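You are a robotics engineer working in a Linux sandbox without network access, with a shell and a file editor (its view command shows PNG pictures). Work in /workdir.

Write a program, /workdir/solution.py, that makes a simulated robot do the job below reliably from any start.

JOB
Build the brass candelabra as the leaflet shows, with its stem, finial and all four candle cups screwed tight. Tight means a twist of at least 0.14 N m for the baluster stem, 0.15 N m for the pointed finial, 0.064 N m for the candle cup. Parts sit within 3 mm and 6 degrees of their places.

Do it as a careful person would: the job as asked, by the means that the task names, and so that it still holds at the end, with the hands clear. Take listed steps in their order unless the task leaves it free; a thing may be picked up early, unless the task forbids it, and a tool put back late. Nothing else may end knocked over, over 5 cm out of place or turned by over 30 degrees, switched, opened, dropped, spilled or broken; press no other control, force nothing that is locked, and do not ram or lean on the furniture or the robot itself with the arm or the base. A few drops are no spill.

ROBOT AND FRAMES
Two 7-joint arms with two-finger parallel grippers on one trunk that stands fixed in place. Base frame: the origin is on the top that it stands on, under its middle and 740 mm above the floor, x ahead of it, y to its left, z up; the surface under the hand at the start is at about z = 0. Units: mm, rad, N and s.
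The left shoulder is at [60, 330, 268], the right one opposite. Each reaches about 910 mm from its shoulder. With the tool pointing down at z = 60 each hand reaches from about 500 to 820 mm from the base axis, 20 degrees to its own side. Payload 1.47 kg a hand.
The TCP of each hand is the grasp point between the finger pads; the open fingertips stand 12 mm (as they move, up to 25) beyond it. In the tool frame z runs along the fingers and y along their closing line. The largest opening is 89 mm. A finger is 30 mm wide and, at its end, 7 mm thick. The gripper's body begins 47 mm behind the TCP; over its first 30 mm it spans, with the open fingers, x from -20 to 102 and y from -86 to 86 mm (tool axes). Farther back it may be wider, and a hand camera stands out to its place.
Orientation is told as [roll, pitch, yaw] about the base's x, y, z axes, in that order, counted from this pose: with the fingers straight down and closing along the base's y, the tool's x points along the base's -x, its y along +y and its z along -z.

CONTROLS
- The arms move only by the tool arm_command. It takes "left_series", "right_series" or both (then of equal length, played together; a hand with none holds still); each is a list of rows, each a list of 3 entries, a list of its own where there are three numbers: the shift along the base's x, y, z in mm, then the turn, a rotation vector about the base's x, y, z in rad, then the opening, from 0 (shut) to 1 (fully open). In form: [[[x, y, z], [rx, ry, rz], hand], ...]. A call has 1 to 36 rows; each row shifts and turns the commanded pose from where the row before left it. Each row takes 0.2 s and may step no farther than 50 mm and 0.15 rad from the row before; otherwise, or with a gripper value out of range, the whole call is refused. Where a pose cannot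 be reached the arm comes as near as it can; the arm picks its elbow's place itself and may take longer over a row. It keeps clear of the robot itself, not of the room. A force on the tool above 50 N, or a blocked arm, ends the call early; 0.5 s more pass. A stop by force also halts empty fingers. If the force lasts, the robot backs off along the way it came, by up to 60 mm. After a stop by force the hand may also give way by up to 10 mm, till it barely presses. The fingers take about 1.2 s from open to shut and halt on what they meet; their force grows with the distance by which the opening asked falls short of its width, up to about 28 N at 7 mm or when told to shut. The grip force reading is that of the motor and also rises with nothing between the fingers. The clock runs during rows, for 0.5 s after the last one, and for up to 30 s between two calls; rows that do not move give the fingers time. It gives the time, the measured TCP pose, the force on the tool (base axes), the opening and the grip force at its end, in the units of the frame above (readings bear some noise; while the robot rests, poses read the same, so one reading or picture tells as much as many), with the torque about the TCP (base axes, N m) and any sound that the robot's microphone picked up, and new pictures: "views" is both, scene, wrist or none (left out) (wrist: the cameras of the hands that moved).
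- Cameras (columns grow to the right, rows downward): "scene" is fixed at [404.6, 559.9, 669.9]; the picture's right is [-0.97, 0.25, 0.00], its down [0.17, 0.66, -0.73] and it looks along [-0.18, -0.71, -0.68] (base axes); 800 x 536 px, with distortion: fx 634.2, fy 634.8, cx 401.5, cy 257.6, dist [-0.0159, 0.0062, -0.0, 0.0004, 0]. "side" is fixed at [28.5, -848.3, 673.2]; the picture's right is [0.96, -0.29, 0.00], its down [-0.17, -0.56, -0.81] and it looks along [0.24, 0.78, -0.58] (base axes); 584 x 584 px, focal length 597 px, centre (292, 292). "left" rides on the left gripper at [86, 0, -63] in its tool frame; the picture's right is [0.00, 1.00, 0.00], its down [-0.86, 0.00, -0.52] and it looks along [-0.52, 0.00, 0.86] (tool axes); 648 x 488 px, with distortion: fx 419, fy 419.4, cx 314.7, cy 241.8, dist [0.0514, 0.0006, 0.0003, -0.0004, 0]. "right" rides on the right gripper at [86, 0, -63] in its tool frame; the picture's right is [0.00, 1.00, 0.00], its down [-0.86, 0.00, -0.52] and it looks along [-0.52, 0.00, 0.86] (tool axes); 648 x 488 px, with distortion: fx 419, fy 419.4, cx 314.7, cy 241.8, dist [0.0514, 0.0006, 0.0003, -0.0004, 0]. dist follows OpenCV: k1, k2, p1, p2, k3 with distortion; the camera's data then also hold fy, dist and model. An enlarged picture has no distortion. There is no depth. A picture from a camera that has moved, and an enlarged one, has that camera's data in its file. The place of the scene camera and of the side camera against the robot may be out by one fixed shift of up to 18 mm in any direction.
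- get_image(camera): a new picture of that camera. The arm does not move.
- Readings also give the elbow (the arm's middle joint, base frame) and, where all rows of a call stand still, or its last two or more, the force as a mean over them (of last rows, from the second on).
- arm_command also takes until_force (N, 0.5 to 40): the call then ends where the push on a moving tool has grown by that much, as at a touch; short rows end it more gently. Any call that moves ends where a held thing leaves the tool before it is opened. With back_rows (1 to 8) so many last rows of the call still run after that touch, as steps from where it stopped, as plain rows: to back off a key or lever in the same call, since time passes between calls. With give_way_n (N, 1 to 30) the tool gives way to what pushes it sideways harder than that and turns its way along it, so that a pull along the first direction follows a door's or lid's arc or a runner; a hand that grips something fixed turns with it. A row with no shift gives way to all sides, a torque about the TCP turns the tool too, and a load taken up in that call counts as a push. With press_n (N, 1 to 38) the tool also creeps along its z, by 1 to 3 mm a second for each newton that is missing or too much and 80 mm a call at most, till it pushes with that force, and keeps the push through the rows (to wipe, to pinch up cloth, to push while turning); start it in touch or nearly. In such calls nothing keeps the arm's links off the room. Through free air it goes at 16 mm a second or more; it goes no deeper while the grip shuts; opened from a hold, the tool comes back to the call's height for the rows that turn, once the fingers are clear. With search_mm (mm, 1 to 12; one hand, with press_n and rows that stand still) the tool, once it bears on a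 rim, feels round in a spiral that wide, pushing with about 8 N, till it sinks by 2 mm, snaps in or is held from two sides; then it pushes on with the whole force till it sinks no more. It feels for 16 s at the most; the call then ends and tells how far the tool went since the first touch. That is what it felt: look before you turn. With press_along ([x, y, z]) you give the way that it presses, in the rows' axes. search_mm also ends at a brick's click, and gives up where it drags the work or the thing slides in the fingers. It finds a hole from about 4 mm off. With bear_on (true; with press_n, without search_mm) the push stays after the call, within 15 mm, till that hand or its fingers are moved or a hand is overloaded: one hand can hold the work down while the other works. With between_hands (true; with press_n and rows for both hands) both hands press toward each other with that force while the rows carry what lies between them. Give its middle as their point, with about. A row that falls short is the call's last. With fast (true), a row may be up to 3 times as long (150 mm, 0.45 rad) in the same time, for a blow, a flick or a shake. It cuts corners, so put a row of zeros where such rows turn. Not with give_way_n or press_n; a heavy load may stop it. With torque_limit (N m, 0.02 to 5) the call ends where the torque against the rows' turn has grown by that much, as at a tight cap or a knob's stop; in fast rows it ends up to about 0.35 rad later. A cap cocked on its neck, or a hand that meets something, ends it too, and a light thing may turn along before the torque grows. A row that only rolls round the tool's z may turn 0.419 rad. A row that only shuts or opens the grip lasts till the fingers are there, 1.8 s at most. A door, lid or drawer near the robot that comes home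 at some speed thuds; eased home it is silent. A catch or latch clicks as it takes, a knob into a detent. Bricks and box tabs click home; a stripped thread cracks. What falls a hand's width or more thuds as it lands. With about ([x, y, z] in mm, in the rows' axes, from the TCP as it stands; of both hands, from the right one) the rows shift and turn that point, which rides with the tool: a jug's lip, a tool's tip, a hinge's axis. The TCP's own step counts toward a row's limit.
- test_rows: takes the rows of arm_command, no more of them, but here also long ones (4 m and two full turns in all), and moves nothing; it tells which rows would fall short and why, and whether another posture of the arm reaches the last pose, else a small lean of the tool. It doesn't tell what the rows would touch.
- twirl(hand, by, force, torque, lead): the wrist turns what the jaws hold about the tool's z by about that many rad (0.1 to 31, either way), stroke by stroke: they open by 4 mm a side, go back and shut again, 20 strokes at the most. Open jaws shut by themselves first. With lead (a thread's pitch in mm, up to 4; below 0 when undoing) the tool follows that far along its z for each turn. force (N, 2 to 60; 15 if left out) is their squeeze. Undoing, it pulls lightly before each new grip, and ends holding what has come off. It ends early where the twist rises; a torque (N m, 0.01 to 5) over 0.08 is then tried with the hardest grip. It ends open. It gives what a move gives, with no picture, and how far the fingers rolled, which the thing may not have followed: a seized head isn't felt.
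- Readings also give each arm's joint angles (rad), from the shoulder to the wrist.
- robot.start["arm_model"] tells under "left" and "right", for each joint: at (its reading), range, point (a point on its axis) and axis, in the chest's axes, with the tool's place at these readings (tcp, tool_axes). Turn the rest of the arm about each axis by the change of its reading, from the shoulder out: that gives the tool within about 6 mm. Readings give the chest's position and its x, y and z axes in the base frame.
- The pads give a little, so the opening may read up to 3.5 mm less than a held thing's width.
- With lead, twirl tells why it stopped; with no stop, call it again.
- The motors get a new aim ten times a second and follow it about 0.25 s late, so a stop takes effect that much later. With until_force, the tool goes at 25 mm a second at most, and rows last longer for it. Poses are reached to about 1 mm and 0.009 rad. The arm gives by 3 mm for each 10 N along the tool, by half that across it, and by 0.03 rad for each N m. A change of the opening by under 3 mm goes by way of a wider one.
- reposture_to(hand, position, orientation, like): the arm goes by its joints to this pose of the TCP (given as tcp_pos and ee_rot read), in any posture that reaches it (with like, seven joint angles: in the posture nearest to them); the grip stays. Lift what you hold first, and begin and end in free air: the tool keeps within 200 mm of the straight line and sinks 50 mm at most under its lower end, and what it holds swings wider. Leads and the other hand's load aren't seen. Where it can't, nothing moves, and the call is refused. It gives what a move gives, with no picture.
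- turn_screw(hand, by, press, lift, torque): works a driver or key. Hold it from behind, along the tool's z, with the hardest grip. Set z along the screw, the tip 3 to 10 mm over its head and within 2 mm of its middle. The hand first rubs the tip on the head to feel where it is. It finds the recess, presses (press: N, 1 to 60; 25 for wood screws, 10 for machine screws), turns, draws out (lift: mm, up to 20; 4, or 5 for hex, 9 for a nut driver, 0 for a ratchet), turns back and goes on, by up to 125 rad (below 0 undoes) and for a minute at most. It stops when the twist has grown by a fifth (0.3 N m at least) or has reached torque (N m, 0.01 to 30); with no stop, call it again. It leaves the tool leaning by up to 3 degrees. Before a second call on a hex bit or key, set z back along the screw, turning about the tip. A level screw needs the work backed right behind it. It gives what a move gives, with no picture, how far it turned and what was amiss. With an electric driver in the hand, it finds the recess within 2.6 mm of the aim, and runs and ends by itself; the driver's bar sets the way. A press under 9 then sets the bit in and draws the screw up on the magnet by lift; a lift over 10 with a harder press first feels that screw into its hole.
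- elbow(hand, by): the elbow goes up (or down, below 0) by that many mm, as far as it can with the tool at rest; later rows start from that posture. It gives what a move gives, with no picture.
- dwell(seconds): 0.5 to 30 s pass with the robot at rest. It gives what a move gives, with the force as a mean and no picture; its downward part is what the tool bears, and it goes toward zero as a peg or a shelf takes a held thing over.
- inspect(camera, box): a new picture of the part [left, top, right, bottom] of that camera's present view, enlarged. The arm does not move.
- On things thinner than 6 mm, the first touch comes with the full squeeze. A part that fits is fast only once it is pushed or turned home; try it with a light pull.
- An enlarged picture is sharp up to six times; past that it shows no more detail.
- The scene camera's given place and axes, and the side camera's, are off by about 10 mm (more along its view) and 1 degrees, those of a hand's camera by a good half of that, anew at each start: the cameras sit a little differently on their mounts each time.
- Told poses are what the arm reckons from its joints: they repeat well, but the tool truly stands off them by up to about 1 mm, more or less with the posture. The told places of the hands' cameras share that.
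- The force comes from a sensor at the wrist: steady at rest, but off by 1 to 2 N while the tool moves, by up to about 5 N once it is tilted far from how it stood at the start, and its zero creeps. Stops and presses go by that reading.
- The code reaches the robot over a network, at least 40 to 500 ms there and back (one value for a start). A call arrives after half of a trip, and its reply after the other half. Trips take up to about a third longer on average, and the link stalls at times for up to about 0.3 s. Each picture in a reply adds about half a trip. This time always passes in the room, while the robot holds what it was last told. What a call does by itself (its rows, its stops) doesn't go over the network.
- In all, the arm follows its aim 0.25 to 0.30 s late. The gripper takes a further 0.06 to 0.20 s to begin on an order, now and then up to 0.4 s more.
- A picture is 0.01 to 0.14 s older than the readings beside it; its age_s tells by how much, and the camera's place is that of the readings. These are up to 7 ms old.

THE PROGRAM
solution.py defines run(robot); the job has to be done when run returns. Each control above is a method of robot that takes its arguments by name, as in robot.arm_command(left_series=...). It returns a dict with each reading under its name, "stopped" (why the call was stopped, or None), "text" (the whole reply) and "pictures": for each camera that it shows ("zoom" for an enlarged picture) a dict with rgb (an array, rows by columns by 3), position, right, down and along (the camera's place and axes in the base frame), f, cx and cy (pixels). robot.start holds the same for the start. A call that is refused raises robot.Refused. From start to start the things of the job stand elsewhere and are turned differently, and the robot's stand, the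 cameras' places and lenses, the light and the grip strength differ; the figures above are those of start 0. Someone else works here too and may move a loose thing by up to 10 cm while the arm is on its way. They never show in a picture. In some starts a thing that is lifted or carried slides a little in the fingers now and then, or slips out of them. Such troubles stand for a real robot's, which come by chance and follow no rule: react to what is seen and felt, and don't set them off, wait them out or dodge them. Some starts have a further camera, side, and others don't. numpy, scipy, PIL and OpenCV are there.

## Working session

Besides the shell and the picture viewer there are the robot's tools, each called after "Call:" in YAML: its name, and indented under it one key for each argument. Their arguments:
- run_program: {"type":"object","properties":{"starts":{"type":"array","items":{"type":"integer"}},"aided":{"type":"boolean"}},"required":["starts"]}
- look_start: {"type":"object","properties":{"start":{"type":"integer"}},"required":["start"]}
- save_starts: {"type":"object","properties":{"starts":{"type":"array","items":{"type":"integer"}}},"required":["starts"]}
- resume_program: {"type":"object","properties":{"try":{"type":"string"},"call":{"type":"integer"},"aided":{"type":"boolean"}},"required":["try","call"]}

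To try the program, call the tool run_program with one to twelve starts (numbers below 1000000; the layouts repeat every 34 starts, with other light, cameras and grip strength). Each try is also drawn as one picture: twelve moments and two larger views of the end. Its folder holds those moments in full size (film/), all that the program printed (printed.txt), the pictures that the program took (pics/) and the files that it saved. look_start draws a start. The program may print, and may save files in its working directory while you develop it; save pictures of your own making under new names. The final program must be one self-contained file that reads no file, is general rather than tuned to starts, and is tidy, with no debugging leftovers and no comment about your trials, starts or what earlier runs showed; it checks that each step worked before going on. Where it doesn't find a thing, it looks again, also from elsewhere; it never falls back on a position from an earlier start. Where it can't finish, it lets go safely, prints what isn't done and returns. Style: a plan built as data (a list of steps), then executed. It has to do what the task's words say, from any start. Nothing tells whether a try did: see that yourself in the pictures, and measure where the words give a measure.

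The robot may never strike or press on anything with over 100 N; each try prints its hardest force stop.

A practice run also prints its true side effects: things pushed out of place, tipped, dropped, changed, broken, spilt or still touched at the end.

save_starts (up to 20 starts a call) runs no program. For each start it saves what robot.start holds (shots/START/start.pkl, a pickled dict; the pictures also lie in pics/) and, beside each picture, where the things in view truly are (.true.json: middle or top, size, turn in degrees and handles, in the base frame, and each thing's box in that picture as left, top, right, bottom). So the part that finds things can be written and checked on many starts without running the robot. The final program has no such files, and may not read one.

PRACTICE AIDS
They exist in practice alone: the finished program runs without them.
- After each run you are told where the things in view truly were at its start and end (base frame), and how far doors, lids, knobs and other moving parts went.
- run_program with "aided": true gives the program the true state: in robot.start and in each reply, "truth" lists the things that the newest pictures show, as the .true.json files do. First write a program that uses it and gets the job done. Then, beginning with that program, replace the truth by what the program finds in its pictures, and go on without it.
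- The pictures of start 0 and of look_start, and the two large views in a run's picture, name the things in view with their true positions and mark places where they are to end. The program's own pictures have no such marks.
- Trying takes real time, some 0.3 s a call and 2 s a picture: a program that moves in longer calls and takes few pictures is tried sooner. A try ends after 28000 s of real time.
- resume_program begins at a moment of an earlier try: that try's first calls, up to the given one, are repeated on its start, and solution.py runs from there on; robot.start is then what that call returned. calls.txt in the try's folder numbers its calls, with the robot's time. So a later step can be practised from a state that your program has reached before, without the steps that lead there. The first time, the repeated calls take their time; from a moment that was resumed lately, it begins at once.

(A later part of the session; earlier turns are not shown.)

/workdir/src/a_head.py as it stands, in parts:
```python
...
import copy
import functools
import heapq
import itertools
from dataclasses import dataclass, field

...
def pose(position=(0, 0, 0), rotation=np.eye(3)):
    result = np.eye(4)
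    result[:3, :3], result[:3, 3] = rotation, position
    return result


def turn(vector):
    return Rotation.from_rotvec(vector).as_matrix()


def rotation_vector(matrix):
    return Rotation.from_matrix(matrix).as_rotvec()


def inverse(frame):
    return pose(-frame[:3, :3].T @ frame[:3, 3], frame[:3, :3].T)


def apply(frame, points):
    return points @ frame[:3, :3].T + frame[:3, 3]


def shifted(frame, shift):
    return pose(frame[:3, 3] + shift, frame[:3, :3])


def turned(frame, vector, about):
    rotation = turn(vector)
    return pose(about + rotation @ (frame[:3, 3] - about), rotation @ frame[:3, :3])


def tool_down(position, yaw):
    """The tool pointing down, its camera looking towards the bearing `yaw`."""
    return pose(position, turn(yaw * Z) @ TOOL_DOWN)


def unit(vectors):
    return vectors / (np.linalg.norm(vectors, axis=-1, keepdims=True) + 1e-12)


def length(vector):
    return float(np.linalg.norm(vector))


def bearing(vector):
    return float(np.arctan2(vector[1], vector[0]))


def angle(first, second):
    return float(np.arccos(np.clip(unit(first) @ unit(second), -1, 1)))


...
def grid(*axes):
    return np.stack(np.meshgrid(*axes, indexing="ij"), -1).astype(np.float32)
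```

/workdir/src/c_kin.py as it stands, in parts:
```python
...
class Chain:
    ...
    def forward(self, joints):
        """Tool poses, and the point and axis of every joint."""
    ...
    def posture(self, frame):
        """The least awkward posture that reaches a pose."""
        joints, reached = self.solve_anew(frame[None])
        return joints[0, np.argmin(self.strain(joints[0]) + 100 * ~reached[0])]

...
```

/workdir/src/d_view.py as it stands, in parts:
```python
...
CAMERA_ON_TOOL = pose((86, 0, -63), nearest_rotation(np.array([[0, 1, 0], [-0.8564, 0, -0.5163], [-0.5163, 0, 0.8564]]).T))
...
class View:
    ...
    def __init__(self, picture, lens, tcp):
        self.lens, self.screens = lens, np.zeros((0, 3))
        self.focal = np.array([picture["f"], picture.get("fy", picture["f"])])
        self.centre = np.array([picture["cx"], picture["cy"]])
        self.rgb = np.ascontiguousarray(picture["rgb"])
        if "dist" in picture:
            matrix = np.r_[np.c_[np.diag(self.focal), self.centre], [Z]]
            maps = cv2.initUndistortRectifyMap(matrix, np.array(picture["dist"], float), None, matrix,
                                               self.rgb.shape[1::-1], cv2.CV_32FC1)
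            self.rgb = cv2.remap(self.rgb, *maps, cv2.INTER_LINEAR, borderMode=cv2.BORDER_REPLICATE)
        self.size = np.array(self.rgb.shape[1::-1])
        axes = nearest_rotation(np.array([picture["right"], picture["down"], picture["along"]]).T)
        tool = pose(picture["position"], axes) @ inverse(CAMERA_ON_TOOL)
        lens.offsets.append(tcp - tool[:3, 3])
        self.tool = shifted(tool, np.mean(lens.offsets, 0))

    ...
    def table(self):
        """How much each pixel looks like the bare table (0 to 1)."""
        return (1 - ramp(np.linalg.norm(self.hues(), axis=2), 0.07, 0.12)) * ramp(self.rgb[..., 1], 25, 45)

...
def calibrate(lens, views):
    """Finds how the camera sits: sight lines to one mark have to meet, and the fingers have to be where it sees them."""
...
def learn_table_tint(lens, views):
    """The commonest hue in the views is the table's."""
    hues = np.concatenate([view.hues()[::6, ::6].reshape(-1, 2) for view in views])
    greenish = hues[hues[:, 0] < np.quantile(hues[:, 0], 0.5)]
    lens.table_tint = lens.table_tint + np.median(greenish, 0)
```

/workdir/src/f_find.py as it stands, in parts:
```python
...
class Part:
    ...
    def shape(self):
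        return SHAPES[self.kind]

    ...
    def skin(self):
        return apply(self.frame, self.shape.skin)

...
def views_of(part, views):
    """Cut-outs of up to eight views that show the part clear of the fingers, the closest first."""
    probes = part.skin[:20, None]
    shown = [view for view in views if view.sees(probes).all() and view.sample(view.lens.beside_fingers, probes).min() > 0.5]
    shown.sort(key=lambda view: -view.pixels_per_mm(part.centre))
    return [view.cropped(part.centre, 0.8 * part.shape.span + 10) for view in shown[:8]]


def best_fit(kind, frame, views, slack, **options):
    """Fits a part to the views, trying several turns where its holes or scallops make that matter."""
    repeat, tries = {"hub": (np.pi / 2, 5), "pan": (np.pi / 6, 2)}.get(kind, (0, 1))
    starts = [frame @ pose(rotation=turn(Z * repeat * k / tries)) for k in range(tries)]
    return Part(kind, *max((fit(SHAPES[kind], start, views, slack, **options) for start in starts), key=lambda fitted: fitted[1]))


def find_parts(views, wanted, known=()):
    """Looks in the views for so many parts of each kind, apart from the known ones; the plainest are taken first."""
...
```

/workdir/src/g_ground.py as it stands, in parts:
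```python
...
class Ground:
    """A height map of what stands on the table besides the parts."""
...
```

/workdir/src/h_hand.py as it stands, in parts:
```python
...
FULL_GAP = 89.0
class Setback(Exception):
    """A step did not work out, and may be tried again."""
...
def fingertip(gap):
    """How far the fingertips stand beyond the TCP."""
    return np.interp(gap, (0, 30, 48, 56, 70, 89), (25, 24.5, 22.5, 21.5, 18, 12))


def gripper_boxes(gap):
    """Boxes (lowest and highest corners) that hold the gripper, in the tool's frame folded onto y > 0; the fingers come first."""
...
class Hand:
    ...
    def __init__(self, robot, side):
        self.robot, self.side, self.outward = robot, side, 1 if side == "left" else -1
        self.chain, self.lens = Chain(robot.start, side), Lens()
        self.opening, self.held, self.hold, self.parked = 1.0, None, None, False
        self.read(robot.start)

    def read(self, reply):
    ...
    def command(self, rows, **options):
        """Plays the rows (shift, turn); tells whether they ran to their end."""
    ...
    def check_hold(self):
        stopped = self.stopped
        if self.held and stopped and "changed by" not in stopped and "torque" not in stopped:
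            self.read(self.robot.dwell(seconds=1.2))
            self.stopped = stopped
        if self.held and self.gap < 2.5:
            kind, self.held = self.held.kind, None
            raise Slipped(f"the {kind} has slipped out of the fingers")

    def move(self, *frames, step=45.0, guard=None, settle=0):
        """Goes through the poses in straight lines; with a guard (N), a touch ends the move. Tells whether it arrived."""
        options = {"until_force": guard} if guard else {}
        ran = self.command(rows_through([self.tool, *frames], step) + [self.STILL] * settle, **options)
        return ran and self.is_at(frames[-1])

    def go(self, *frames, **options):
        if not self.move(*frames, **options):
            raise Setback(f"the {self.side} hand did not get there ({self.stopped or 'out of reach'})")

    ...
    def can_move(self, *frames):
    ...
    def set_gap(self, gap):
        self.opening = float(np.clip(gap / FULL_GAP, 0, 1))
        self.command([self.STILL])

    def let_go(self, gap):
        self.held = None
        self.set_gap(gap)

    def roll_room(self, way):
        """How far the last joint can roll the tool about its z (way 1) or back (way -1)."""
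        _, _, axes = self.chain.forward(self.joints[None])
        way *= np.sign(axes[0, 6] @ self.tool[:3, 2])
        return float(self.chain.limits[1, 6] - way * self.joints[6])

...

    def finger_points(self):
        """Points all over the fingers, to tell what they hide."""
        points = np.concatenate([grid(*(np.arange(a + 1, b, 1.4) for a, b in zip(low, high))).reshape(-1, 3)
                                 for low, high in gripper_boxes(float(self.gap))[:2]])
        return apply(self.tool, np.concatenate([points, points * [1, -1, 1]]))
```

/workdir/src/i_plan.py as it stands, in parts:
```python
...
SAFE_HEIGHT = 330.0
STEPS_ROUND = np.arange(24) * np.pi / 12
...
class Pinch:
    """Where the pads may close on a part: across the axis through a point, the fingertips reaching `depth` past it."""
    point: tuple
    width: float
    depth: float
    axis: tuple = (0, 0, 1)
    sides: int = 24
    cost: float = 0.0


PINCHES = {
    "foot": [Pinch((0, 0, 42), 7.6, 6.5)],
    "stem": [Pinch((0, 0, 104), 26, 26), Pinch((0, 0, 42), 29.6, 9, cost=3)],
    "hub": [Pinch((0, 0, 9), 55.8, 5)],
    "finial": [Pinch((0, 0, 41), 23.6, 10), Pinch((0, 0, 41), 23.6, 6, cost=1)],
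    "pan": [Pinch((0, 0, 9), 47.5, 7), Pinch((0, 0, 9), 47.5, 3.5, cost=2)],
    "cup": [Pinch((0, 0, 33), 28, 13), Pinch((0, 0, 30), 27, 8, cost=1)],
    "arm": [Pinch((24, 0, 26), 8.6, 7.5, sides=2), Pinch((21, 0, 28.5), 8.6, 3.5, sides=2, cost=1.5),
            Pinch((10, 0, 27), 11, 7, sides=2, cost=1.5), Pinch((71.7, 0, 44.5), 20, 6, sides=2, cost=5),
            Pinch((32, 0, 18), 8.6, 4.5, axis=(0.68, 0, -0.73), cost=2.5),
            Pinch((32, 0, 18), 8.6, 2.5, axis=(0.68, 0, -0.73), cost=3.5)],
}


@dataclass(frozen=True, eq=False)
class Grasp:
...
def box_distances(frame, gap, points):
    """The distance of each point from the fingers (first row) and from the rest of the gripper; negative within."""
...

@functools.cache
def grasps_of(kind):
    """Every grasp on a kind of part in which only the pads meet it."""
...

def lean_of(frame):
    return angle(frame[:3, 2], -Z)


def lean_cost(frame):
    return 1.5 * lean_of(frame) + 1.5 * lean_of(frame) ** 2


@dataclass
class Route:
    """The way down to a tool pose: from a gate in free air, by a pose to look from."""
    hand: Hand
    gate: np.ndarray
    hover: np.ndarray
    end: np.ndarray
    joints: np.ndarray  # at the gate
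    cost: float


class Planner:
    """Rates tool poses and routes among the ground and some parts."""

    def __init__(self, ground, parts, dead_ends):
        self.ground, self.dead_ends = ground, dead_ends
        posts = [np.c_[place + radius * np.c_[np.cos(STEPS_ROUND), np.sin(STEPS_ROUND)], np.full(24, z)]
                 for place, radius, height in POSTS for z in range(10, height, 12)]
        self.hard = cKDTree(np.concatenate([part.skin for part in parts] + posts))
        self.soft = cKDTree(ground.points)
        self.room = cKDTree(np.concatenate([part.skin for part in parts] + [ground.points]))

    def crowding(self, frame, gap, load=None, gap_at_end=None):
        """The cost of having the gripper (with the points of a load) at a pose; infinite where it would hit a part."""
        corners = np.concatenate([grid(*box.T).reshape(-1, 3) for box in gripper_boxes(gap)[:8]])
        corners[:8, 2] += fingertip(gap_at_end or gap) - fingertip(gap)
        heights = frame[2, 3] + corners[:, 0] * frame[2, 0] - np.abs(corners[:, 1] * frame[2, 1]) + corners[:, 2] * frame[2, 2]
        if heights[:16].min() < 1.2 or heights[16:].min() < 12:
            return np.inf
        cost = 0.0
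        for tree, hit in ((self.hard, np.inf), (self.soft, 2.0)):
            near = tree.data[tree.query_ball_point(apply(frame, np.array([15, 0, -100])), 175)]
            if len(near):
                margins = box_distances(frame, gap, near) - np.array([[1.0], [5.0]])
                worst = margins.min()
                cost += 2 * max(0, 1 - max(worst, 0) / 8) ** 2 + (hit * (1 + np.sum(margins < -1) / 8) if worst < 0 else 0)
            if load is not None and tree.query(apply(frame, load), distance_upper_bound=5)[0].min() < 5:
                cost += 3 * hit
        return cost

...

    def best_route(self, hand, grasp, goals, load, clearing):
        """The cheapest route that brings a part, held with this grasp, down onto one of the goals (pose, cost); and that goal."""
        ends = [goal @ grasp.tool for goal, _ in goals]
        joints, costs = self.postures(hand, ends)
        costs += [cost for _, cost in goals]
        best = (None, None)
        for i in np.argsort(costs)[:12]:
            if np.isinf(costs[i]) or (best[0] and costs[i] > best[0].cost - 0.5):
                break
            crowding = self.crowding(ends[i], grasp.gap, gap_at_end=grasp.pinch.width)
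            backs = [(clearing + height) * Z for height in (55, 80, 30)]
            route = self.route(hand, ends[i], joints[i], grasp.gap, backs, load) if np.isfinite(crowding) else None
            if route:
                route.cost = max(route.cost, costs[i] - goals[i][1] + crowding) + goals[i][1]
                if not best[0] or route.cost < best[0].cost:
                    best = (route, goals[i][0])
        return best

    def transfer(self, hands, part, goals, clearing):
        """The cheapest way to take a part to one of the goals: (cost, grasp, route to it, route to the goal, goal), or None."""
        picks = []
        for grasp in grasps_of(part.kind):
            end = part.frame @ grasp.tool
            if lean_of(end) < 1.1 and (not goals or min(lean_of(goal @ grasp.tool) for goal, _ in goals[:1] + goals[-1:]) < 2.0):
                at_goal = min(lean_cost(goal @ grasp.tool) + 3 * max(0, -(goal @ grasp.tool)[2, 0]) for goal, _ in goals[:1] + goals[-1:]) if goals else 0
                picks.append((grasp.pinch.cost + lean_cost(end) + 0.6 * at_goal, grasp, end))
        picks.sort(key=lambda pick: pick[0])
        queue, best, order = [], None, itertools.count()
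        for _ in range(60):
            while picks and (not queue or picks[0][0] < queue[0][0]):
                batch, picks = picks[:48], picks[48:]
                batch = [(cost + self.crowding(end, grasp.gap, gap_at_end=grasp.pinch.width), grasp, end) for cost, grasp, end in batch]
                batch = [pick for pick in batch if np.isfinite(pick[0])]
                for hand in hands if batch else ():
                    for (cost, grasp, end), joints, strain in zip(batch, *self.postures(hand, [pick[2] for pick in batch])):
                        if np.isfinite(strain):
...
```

```bash
cd /workdir; python - <<'E'
s=open('/workdir/src/i_plan.py').read()
s=s.replace('''    cost: float = 0.0


PINCHES''','''    cost: float = 0.0
    firm: bool = True  # holds the part surely enough to fit it


PINCHES''')
i=s.index('    "arm": [Pinch('); j=s.index('@dataclass(frozen=True, eq=False)')
s=s[:i]+'''    "arm": [Pinch((24, 0, 26), 8.6, 7.5, sides=2), Pinch((21, 0, 28.5), 8.6, 3.5, sides=2, cost=1.5),
            Pinch((10, 0, 27), 11, 7, sides=2, cost=1.5), Pinch((32, 0, 18), 8.6, 4, axis=(0.68, 0, -0.73), cost=4),
            Pinch((ARM_REACH, 0, 44.5), 20, 6.5, cost=1.5, firm=False), Pinch((ARM_REACH, 0, 44.5), 20, 3.5, cost=2.5, firm=False)],
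}


'''+s[j:]
i=s.index('@functools.cache'); j=s.index('def lean_of(')
s=s[:i]+'''def grasps_of(part):
    """Every grasp on a part in which only the pads meet it; on a part that lies, one of them comes straight from above."""
    grasps, up = [], part.frame[2, :3]
    for pinch in PINCHES[part.kind]:
        axis = unit(np.array(pinch.axis, float))
        first, tipped = Y, 0.0
        if pinch.sides > 2 and part.tilt > 0.3:
            first, tipped = unit(np.cross(axis, up)), angle(axis, up)
        for side, lean in itertools.product(np.arange(pinch.sides) * 2 * np.pi / pinch.sides, STEPS_ROUND):
            closing = turn(axis * side) @ first
            along = turn(closing * (lean + tipped * (1 if closing @ first > 0 else -1))) @ -axis
            tcp = pinch.point - along * (fingertip(pinch.width) - pinch.depth)
            grasp = Grasp(pose(tcp, np.c_[np.cross(closing, along), closing, along]), pinch)
            if along @ up < -0.45 and box_distances(grasp.tool, grasp.gap, part.shape.skin).min() > 1.5:
                grasps.append(grasp)
    return grasps


'''+s[j:]
s=s.replace('''def lean_cost(frame):
    return 1.5 * lean_of(frame) + 1.5 * lean_of(frame) ** 2
''','''def lean_cost(frame):
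    """An upright tool is best; of a leaning one, the camera should be on top."""
    return 1.5 * lean_of(frame) + 1.5 * lean_of(frame) ** 2 + 2 * max(0, -frame[2, 0])


@dataclass
class Goal:
    """Where a part is to go: any of some poses, each with a cost."""
    frames: list
    costs: np.ndarray = 0.0
    depth: float = 0.0  # how far the part goes down over a stud or into a hole
    exact: bool = False
    suits: object = lambda tool: True
''')
s=s.replace("    cost: float\n\n\nclass Planner","    cost: float\n    goal: np.ndarray = None  # the part's pose at the end\n\n\n@dataclass\nclass Transfer:\n    part: Part\n    grasp: Grasp\n    fetch: Route\n    bring: Route\n    cost: float\n\n\nclass Planner")
s=s.replace("def __init__(self, ground, parts, dead_ends):\n        self.ground, self.dead_ends = ground, dead_ends","def __init__(self, ground, solids, dead_ends):\n        self.dead_ends = dead_ends")
s=s.replace("[part.skin for part in parts] + posts","solids + posts").replace("[part.skin for part in parts] + [ground.points]","solids + [ground.points]")
s=s.replace('"""Rates tool poses and routes among the ground and some parts."""','"""Rates tool poses and routes among the ground and some solids (sets of points)."""')
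s=s.replace("heights[:16].min() < 1.2","heights[:16].min() < 1")
i=s.index('    def best_route(')
s=s[:i]+'''    def bring(self, hand, part, grasp, goal):
        """The cheapest route that brings a part, held with this grasp, down onto the goal; or None."""
        ends, load = np.array(goal.frames) @ grasp.tool, apply(inverse(grasp.tool), part.shape.skin[:150])
        joints, strains = self.postures(hand, ends)
        extras = goal.costs + np.array([0.6 * lean_cost(end) if goal.suits(end) else np.inf for end in ends])
        best, tries = None, 0
        for i in np.argsort(strains + extras):
            if np.isinf(strains[i] + extras[i]) or tries > 5 or (best and strains[i] + extras[i] > best.cost - 0.5):
                break
            crowding = self.crowding(ends[i], grasp.gap, gap_at_end=grasp.pinch.width)
            if np.isfinite(crowding):
                tries += 1
                route = self.route(hand, ends[i], joints[i], grasp.gap, [(goal.depth + up) * Z for up in (55, 85, 30)], load)
                if route:
                    route.cost, route.goal = max(route.cost, strains[i] + crowding) + extras[i], goal.frames[i]
                    best = route if not best or route.cost < best.cost else best
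        return best

    def transfer(self, hands, part, goal):
        """The cheapest way to take a part to a goal, or None."""
        picks = []
        for grasp in grasps_of(part):
            if grasp.pinch.firm or not goal.exact:
                at_goal = min((lean_cost(end) for end in np.array(goal.frames[:36]) @ grasp.tool if goal.suits(end)), default=np.inf)
                picks.append((grasp.pinch.cost + lean_cost(part.frame @ grasp.tool) + 0.6 * at_goal, 0.6 * at_goal, grasp))
        picks = sorted((pick for pick in picks if np.isfinite(pick[0])), key=lambda pick: pick[0])
        queue, brings, best, order = [], {}, None, itertools.count()
        for _ in range(40):
            while picks and (not queue or picks[0][0] < queue[0][0]):
                batch, picks = picks[:48], picks[48:]
                batch = [(cost + self.crowding(part.frame @ grasp.tool, grasp.gap, gap_at_end=grasp.pinch.width), at_goal, grasp)
                         for cost, at_goal, grasp in batch]
                batch = [pick for pick in batch if np.isfinite(pick[0])]
                for hand in hands if batch else ():
                    postures = self.postures(hand, [part.frame @ grasp.tool for _, _, grasp in batch])
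                    for (cost, at_goal, grasp), joints, strain in zip(batch, *postures):
                        if np.isfinite(strain):
                            heapq.heappush(queue, (cost + strain, next(order), strain, at_goal, hand, grasp, joints))
            if not queue or (best and queue[0][0] > best.cost - 1):
                break
            cost, _, strain, at_goal, hand, grasp, joints = heapq.heappop(queue)
            end, load = part.frame @ grasp.tool, apply(inverse(grasp.tool), part.shape.skin[:150])
            fetch = self.route(hand, end, joints, grasp.gap, [-back * end[:3, 2] for back in (130, 190, 80)], load)
            bring = fetch and self.bring(hand, part, grasp, goal)
            if bring:
                cost += 0.5 * max(0, fetch.cost - strain) + bring.cost - at_goal
                best = Transfer(part, grasp, fetch, bring, cost) if not best or cost < best.cost else best
            if fetch and part.kind != "arm" and not (bring and part.kind == "hub"):
                queue = sorted(entry for entry in queue if entry[4] is not hand or entry[5].pinch is not grasp.pinch
                               or np.abs(entry[5].tool[2, :3] - grasp.tool[2, :3]).max() > 0.01)
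        return best
'''
s=s.replace("queue, brings, best, order = [], {}, None","queue, best, order = [], None")
open('/workdir/src/i_plan.py','w').write(s)
s=open('/workdir/src/a_head.py').read()
s=s.replace("import functools\n","").replace("from dataclasses import dataclass, field","from dataclasses import dataclass")
open('/workdir/src/a_head.py','w').write(s)
s=open('/workdir/src/h_hand.py').read()
i=s.index('    def roll_room(')
s=s[:i]+'''    def roll(self, by, step=0.41, lead=0.0, axis=None, **options):
        """Rolls the tool about its z, going `lead` mm along it for each turn."""
        axis, count = self.tool[:3, 2] if axis is None else axis, int(abs(by) / step) + 1
        return self.command([(axis * lead * by / count / (2 * np.pi), axis * by / count)] * count + [self.STILL], **options)

'''+s[i:]
i=s.index('    def finger_points(')
s=s[:i]+'''    def surface(self, boxes, spacing):
        """Points all through some of the gripper's boxes."""
        points = np.concatenate([grid(*(np.linspace(a, b, int((b - a) / spacing) + 2) for a, b in zip(low, high))).reshape(-1, 3)
                                 for low, high in gripper_boxes(float(self.gap))[boxes]])
        return apply(self.tool, np.concatenate([points, points * [1, -1, 1]]))
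'''
open('/workdir/src/h_hand.py','w').write(s)
E
cat > src/j_bench.py <<'E'


# ---------------------------------------------------------------- the bench: what lies where, and getting about

STATIONS = (((230, 120), (480, 120), (500, 400), (300, 430)),
            ((250, 0), (420, 30), (560, 280), (420, 520), (230, 560), (280, 250)))
FOUND = 0.15  # the share of a part's edges that have to be seen where it is taken to be


class Bench:
    """The two hands, and what they have found on the table."""

    def __init__(self, robot):
        self.hands = [Hand(robot, "left"), Hand(robot, "right")]
        self.parts, self.ground, self.dead_ends = [], None, []
        self.surveys, self.stale = 0, True

    def loose(self, kind=None):
        return [part for part in self.parts if not part.mounted and kind in (None, part.kind)]

    def mounted(self, kind=None):
        return [part for part in self.parts if part.mounted and kind in (None, part.kind)]

    def other(self, hand):
        return self.hands[hand is self.hands[0]]

    def planner(self, without=None, solids=()):
        solids = [part.skin for part in self.parts if part is not without] + list(solids)
        solids += [hand.surface(slice(None), 5) for hand in self.hands if hand.held is without is not None and hand.presents]
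        return Planner(self.ground, solids, self.dead_ends)

    def rise(self, hand):
        """Takes the hand up into free air: back along the fingers at first, if they are round something."""
        if hand.tool[2, 3] < SAFE_HEIGHT - 15:
            clear = shifted(hand.tool, 30 * Z if hand.held else -40 * hand.tool[:3, 2])
            hand.move(clear, shifted(clear, max(SAFE_HEIGHT - clear[2, 3], 0) * Z))

    def over(self, hand, heading, reach, height):
        return tool_down(hand.chain.shoulder * [1, 1, 0] + turn(heading * Z) @ X * reach + height * Z, heading + np.pi)

    def park(self, hand):
        if not hand.parked:
            self.rise(hand)
            self.swing(hand, self.over(hand, hand.outward, 560, 420))
            hand.parked = True

    def swing(self, hand, frame, joints=None):
        """Goes through free air to a pose, by a higher way where the direct one is not clear."""
        joints = hand.chain.posture(frame) if joints is None else joints
        if not self.swing_is_clear(hand, joints) or not hand.swing(frame, joints):
            for position in (hand.tool[:3, 3], frame[:3, 3]):
                high = self.over(hand, bearing(position - hand.chain.shoulder), 400, 450)
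                hand.swing(high, hand.chain.posture(high))
            if not hand.swing(frame, joints):
                raise Setback(f"the {hand.side} hand cannot get to {frame[:3, 3].round()}")

    def swing_is_clear(self, hand, joints):
        if self.ground is None:
            return True
        frames = hand.chain.forward(np.linspace(hand.joints, joints, 14)[1:-1])[0]
        planner, load = self.planner(hand.held), apply(hand.hold, hand.held.shape.skin[:150]) if hand.held else None
        return all(planner.crowding(frame, float(hand.gap), load) < 0.5 for frame in frames)

    def travel(self, hand, frame, joints=None):
        if not self.other(hand).presents:
            self.park(self.other(hand))
        self.rise(hand)
        self.swing(hand, frame, joints)

    def enter(self, route):
        """Goes to a route's gate and on to its hover, once the arm is known to get to its end."""
        try:
            self.travel(route.hand, route.gate, route.joints)
            if not route.hand.can_move(route.hover, route.end):
                raise Setback("the arm would meet the robot on the way down")
        except Slipped:
            raise
        except Setback:
            self.dead_ends.append((route.hand.side, route.end))
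            raise
        route.hand.go(route.hover, settle=1)

    def make_room(self):
        """Brings the hands up, the left one to its own side."""
        for hand in self.hands:
            hand.move(shifted(hand.tool, max(350 - hand.tool[2, 3], 0) * Z))
        self.hands[0].move(tool_down((400, max(250, self.hands[0].tool[1, 3]), 350), 0))

    def orbit(self, hand, place, slant=np.pi / 4):
        """Four pictures from above a place, a quarter turn apart."""
        self.travel(hand, tool_down((*place, SAFE_HEIGHT - 10), bearing(place - hand.chain.shoulder[:2]) + slant))
        way, views = 1 if hand.roll_room(1) > hand.roll_room(-1) else -1, []
        for by in (0, 1, 1, 1):
            hand.roll(way * by * np.pi / 2)
            views.append(hand.view())
        return views

    def survey(self, stations):
        views = []
        for hand in sorted(self.hands, key=lambda hand: hand.parked):
            hand.set_gap(FULL_GAP)
            own = []
            for x, y in stations:
                try:
                    own += self.orbit(hand, np.array([x, y * hand.outward]), np.pi / 4 + 0.25 * (self.surveys % 3 == 2))
                except Setback as setback:
                    print("left out a viewpoint:", setback)
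            if hand.lens.beside_fingers is None:
                learn_table_tint(hand.lens, own)
                calibrate(hand.lens, own)
            views += own
        self.surveys += 1
        return views

    def take_stock(self):
        """Finds every part that is not yet on the candelabra, and what else stands on the table."""
        views, mounted = [], self.mounted()
        wanted = {kind: count - len(self.mounted(kind)) for kind, count in COUNTS.items()}
        for stations in STATIONS:
            views += self.survey(stations)
            if mounted:
                self.find_candelabra(views)
            self.parts = mounted + find_parts(views, wanted, mounted)
            if len(self.parts) == sum(COUNTS.values()):
                break
        self.ground, self.stale = Ground(views, self.parts), False
        keep(self, views)  # DEV

    def find_candelabra(self, views):
        """Follows the candelabra, should it have been pushed or turned."""
        foot = self.mounted("foot")[0]
        seen = self.refit(foot, views_of(foot, views), (3, 3, 1, 0.1, 0.1, 0.1), play=0.6)
        seen = seen if seen.support > FOUND else next(iter(find_parts(views, {"foot": 1})), foot)
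        self.move_candelabra((seen.frame - foot.frame)[:3, 3] * [1, 1, 0])
        marks = self.mounted("arm") or self.mounted("hub")

        def seen_turned(by):
            fits = []
            for part in marks[:2]:
                guess = Part(part.kind, turned(part.frame, by * Z, foot.centre))
                fits.append(fit(part.shape, guess.frame, views_of(guess, views)[:4], (2, 2, 1, 0.1, 0.1, 2), reach=(4, 2), play=0.6))
            more = np.mean([rotation_vector(frame[:3, :3] @ part.frame[:3, :3].T)[2] for (frame, _), part in zip(fits, marks)])
            return sum(support for _, support in fits) - 0.02 * abs(by), more

        if marks:
            self.move_candelabra(by=max(map(seen_turned, np.arange(-10, 11) * 0.075))[1])

    def move_candelabra(self, shift=np.zeros(3), by=0.0):
        centre = self.mounted("foot")[0].centre
        for part in self.mounted():
            part.frame = shifted(turned(part.frame, by * Z, centre), shift)

    def shot(self, hand, point, radius):
        """An enlarged picture, with what the hands put in its way."""
        view = hand.view(point, radius)
        view.screens = np.concatenate([hand.surface(slice(2), 1.5)] + [other.surface(slice(4), 1.5) for other in self.hands if other.presents])
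        view.load = apply(hand.held.frame, hand.held.shape.points) if hand.held else np.zeros((0, 3))
        return view

    def look(self, hand, point, radius):
        """Two enlarged pictures of a place, from either side of a roll of the tool; the last from where the hand stands."""
        home, planner = hand.tool, self.planner(hand.held)
        load = apply(hand.hold, hand.held.shape.skin[:150]) if hand.held else None
        for by in sorted((1.55, -1.55, 0.9, -0.9), key=lambda by: (-abs(by), -hand.roll_room(np.sign(by)))):
            sweep = [home @ pose(rotation=turn(Z * by * share)) for share in (0.25, 0.5, 0.75, 1)]
            sight = apply(inverse(sweep[-1] @ CAMERA_ON_TOOL), point)
            if (hand.roll_room(np.sign(by)) > abs(by) + 0.1 and (np.abs(sight[:2]) < sight[2] * np.array([0.6, 0.45])).all()
                    and max(planner.crowding(frame, float(hand.gap), load) for frame in sweep) < 2 and hand.can_move(sweep[-1])):
                hand.roll(by)
                first = self.shot(hand, point, radius)
                hand.roll(-by)
                break
        else:
            hand.move(shifted(home, 50 * Z), settle=1)
            first = self.shot(hand, point, radius)
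            hand.move(home, settle=1)
        return [first, self.shot(hand, point, radius)]

    def refit(self, part, views, slack, **options):
        """The part as the views show it, with an eye to what hides it."""
        near = [apply(other.frame, other.shape.points) for other in self.parts if other is not part
                and all(other is not hand.held for hand in self.hands) and length(other.centre - part.centre) < 130]
        screened = [copy.copy(view) for view in views]
        for view in screened:
            view.screens = np.concatenate([view.screens, view.load, *near])
        seen = best_fit(part.kind, part.frame, screened, slack, **options)
        record(part, seen, screened)  # DEV
        return seen

    def locate(self, hand, part):
        """Looks closely at a loose part and corrects its pose."""
        upright = part.kind != "arm" and part.tilt < 0.1 and not self.other(hand).presents
        views = self.look(hand, part.centre, 0.55 * part.shape.span + 14)
        seen = self.refit(part, views, (4, 4, 2, 0.1, 0.1, 10) if upright else (4, 4, 3, 5, 5, 5), reach=(8, 4, 2, 1))
        if seen.support < FOUND:
            self.stale = True
            raise Setback(f"the {part.kind} is no longer where it was")
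        rest = min((0, PEG_TOP), key=lambda z: abs(z - seen.frame[2, 3]))
        part.frame = shifted(seen.frame, (rest - seen.frame[2, 3]) * Z) if upright and abs(rest - seen.frame[2, 3]) < 3 else seen.frame
E
python - <<'E'
s=open('/workdir/src/d_view.py').read()
s=s.replace("self.lens, self.screens = lens, np.zeros((0, 3))","self.lens = lens\n        self.screens = self.load = np.zeros((0, 3))  # points on what stands in the way, and on what the hand holds")
open('/workdir/src/d_view.py','w').write(s)
s=open('/workdir/src/h_hand.py').read()
s=s.replace("self.opening, self.held, self.hold, self.parked = 1.0, None, None, False","self.opening, self.parked, self.presents = 1.0, False, False\n        self.held, self.hold = None, None  # the part in the fingers, and its pose in the tool's frame")
s=s.replace("            kind, self.held = self.held.kind, None\n","            kind, self.held, self.presents = self.held.kind, None, False\n")
s=s.replace("        self.held = None\n        self.set_gap(gap)","        self.held, self.presents = None, False\n        self.set_gap(gap)")
open('/workdir/src/h_hand.py','w').write(s)
E
```

```text
(no output)
```

```bash
cd /workdir && ls . src dev runs && wc -l src/*.py && cat src/a_head.py src/b_shapes.py
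```

```text
.:
dev
pics
runs
shots
solution.py
src
start0
view

dev:
__pycache__
armba.py
arms.pkl
ba.py
cal16.pkl
calfit.py
data.py
ex.py
ex2.py
findtest.py
kin0.py
lib.py
mont.py
pk.py
plantest.py
rect.py
sh.sh
shapeba.py
truth.py

runs:
003_start0
004_start3
005_start6
006_start3
006_start6
007_start12
007_start6
008_start12
008_start13
008_start46
008_start47
009_start0
009_start1
009_start10
009_start17
009_start25
009_start33
009_start4
009_start7
010_start10

src:
a_head.py
b_shapes.py
c_kin.py
d_view.py
e_fit.py
f_find.py
g_ground.py
h_hand.py
i_plan.py
j_bench.py
   82 src/a_head.py
   88 src/b_shapes.py
   77 src/c_kin.py
  166 src/d_view.py
   82 src/e_fit.py
  184 src/f_find.py
   57 src/g_ground.py
  160 src/h_hand.py
  242 src/i_plan.py
  199 src/j_bench.py
 1337 total
"""Builds the brass candelabra: finds its parts with the hand cameras, then follows the leaflet."""
import copy
import heapq
import itertools
from dataclasses import dataclass

import cv2
import numpy as np
from scipy import ndimage
from scipy.interpolate import CubicSpline
from scipy.optimize import least_squares
from scipy.spatial import cKDTree
from scipy.spatial.transform import Rotation

cv2.setNumThreads(1)

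# ---------------------------------------------------------------- poses (mm, rad; 4 x 4 matrices)

X, Y, Z = np.eye(3)
TOOL_DOWN = np.diag([-1.0, 1.0, -1.0])


def pose(position=(0, 0, 0), rotation=np.eye(3)):
    result = np.eye(4)
    result[:3, :3], result[:3, 3] = rotation, position
    return result


def turn(vector):
    return Rotation.from_rotvec(vector).as_matrix()


def rotation_vector(matrix):
    return Rotation.from_matrix(matrix).as_rotvec()


def inverse(frame):
    return pose(-frame[:3, :3].T @ frame[:3, 3], frame[:3, :3].T)


def apply(frame, points):
    return points @ frame[:3, :3].T + frame[:3, 3]


def shifted(frame, shift):
    return pose(frame[:3, 3] + shift, frame[:3, :3])


def turned(frame, vector, about):
    rotation = turn(vector)
    return pose(about + rotation @ (frame[:3, 3] - about), rotation @ frame[:3, :3])


def tool_down(position, yaw):
    """The tool pointing down, its camera looking towards the bearing `yaw`."""
    return pose(position, turn(yaw * Z) @ TOOL_DOWN)


def unit(vectors):
    return vectors / (np.linalg.norm(vectors, axis=-1, keepdims=True) + 1e-12)


def length(vector):
    return float(np.linalg.norm(vector))


def bearing(vector):
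    return float(np.arctan2(vector[1], vector[0]))


def angle(first, second):
    return float(np.arccos(np.clip(unit(first) @ unit(second), -1, 1)))


def nearest_rotation(matrix):
    u, _, vt = np.linalg.svd(matrix)
    return u @ vt


def grid(*axes):
    return np.stack(np.meshgrid(*axes, indexing="ij"), -1).astype(np.float32)


# ---------------------------------------------------------------- shapes of the parts

def resample(corners, step):
    """The polyline through the corners, with points at most `step` apart."""
    corners = np.array(corners, float)
    pieces = [np.linspace(a, b, int(np.ceil(length(b - a) / step)), endpoint=False) for a, b in itertools.pairwise(corners)]
    return np.concatenate(pieces + [corners[-1:]])


def lathed(profile, at=(0, 0, 0), square=False, scallops=0.0):
    """Rings round a vertical axis, from (radius, height) corners listed with the metal on their left."""
    profile = resample(profile, 1.6)
    count = 24 if square else 8 * int(np.clip(profile[:, 0].max() / 1.9, 4, 22))
    around = np.arange(count) * 2 * np.pi / count
    ring = np.c_[np.cos(around), np.sin(around), np.zeros(count)]
    if square:
        ring /= np.abs(ring).max(1, keepdims=True)
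    radius = profile[:, :1] + scallops * np.cos(12 * around) * (profile[:, :1] > 15) * profile[:, 1:] / 10
    return np.maximum(radius, 0.01)[..., None] * ring + profile[:, 1:, None] * Z + at


def bent_tube(path, radius):
    """Rings along a smooth curve through (x, z) corners."""
    curve = CubicSpline(np.r_[0, np.cumsum(np.linalg.norm(np.diff(path, axis=0), axis=1))], np.insert(path, 1, 0, 1))
    along = np.arange(0, curve.x[-1], 1.5)
    across = np.cross(Y, unit(curve(along, 1)))[:, None]
    around = np.arange(24)[:, None] * 2 * np.pi / 24
    return curve(along)[:, None] + radius * (np.cos(around) * across + np.sin(around) * Y)


class Shape:
    """A surface made of stacks of rings: its facets and the edges between them."""

    def __init__(self, *stacks):
        centres, normals, edges = [], [], []
        for rings in stacks:
            onward = np.roll(rings, -1, 1)
            normal = unit(np.cross(onward[:-1] - rings[1:], onward[1:] - rings[:-1]))
            centres.append((rings[:-1] + rings[1:] + onward[:-1] + onward[1:]).reshape(-1, 3) / 4)
            normals.append(normal.reshape(-1, 3))
            for start, end, *sides in ((rings[1:-1], onward[1:-1], normal[:-1], normal[1:]),
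                                       (rings[:-1], rings[1:], normal, np.roll(normal, 1, 1))):
                edges.append(np.stack([(start + end) / 2, end - start, *sides], 2).reshape(-1, 4, 3))
        self.points, self.normals = np.concatenate(centres), np.concatenate(normals)
        self.edges = np.concatenate(edges)
        self.sharp = (self.edges[:, 2] * self.edges[:, 3]).sum(1) < 0.75
        low, high = self.points.min(0), self.points.max(0)
        self.middle, self.height, self.span = (low + high) / 2, high[2], length(high - low)
        spaced = np.unique((self.points // 4).astype(int), axis=0, return_index=True)[1]
        spaced = np.random.default_rng(0).permutation(spaced)
        self.skin, normals = self.points[spaced], self.normals[spaced]
        self.tree = cKDTree(self.points)
        self.inside, outside = self.skin - 1.5 * normals, self.skin + 5 * normals
        outside = outside[(self.distance(outside) > 3.5) & (((outside - self.middle) * normals).sum(1) > 0)]
        self.outside = np.resize(outside, self.inside.shape)
        self.heart = self.inside[np.linalg.norm(self.inside - self.middle, axis=1).argmin()]
        self.girth = min(high - low)

    def distance(self, points):
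        """How far points lie outside the surface (negative within)."""
        distance, nearest = self.tree.query(points)
        return distance * np.sign(((points - self.points[nearest]) * self.normals[nearest]).sum(-1))


HOLE_CIRCLE, ARM_REACH = 19.0, 71.7
QUARTERS = [turn(Z * k * np.pi / 2) for k in range(4)]
SHAPES = {
    "foot": Shape(lathed([(56, 0), (57.8, 0), (57.8, 4.2), (55, 5), (45, 9), (35, 14.5), (25, 21), (19, 26.5), (16, 31),
                          (15.1, 33.7), (3.8, 33.7), (3.8, 46.8), (3.1, 48), (0, 48)])),
    "stem": Shape(lathed([(0, 0), (15, 0), (15, 4.3), (10, 10.5), (10, 16), (11.4, 22), (14, 29), (14.7, 35), (14.8, 42),
                          (14, 48), (13, 55), (11.7, 62), (10.4, 70), (9, 78), (8, 86.5), (10.5, 90), (11.2, 92),
                          (8.5, 97), (9, 99), (13, 104), (13, 105.2), (2.9, 105.2), (2.9, 133), (2, 135), (0, 135)])),
    "hub": Shape(lathed([(3.2, 2), (3.2, 0), (26.5, 0), (27.9, 1.4), (27.9, 16.3), (26.5, 18), (3.2, 18), (3.2, 16)]),
                 *(lathed([(5, 18), (4, 18), (4, 0), (5, 0)], HOLE_CIRCLE * quarter @ X, square=True)
                   for quarter in QUARTERS)),
    "finial": Shape(lathed([(0, 0), (9.9, 0), (9.9, 3.4), (7, 7), (6.7, 18), (7.5, 21), (6, 26), (10, 33), (11.8, 38),
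                            (11.8, 43), (9.9, 49), (5.7, 57.4), (1, 68), (0, 68)])),
    "arm": Shape(lathed([(0, 0), (3, 0), (4, 1.6), (4, 17), (5.5, 17), (5.5, 31.8), (0, 31.8)], square=True),
                 bent_tube([(5.3, 25.4), (17.3, 30.3), (21.7, 28.3), (32.2, 17.7), (41.6, 6.9), (47.2, 4.3), (60.2, 5.3),
                            (64.9, 9.3), (71.2, 20.5), (71.7, 26.8), (71.7, 34)], 4.3),
                 lathed([(4.3, 34), (7, 36.8), (4.7, 39.8), (10, 43.3), (10, 46), (2.7, 46), (2.7, 57), (1.9, 58), (0, 58)],
                        ARM_REACH * X)),
    "pan": Shape(lathed([(3.8, 1), (3.8, 0), (21.8, 0), (24, 10), (22.4, 10), (20.8, 2.3), (3.8, 2.3), (3.8, 1)],
                        scallops=0.55)),
    "cup": Shape(lathed([(0, 0), (9.9, 0), (9.9, 3), (7.5, 6.5), (8, 9), (9.5, 12), (12.9, 15.6), (13.4, 22), (13.4, 30),
                         (13.8, 36), (14.4, 40), (14.4, 41.5), (11.4, 41.5), (11.4, 20), (0, 20)])),
}
```

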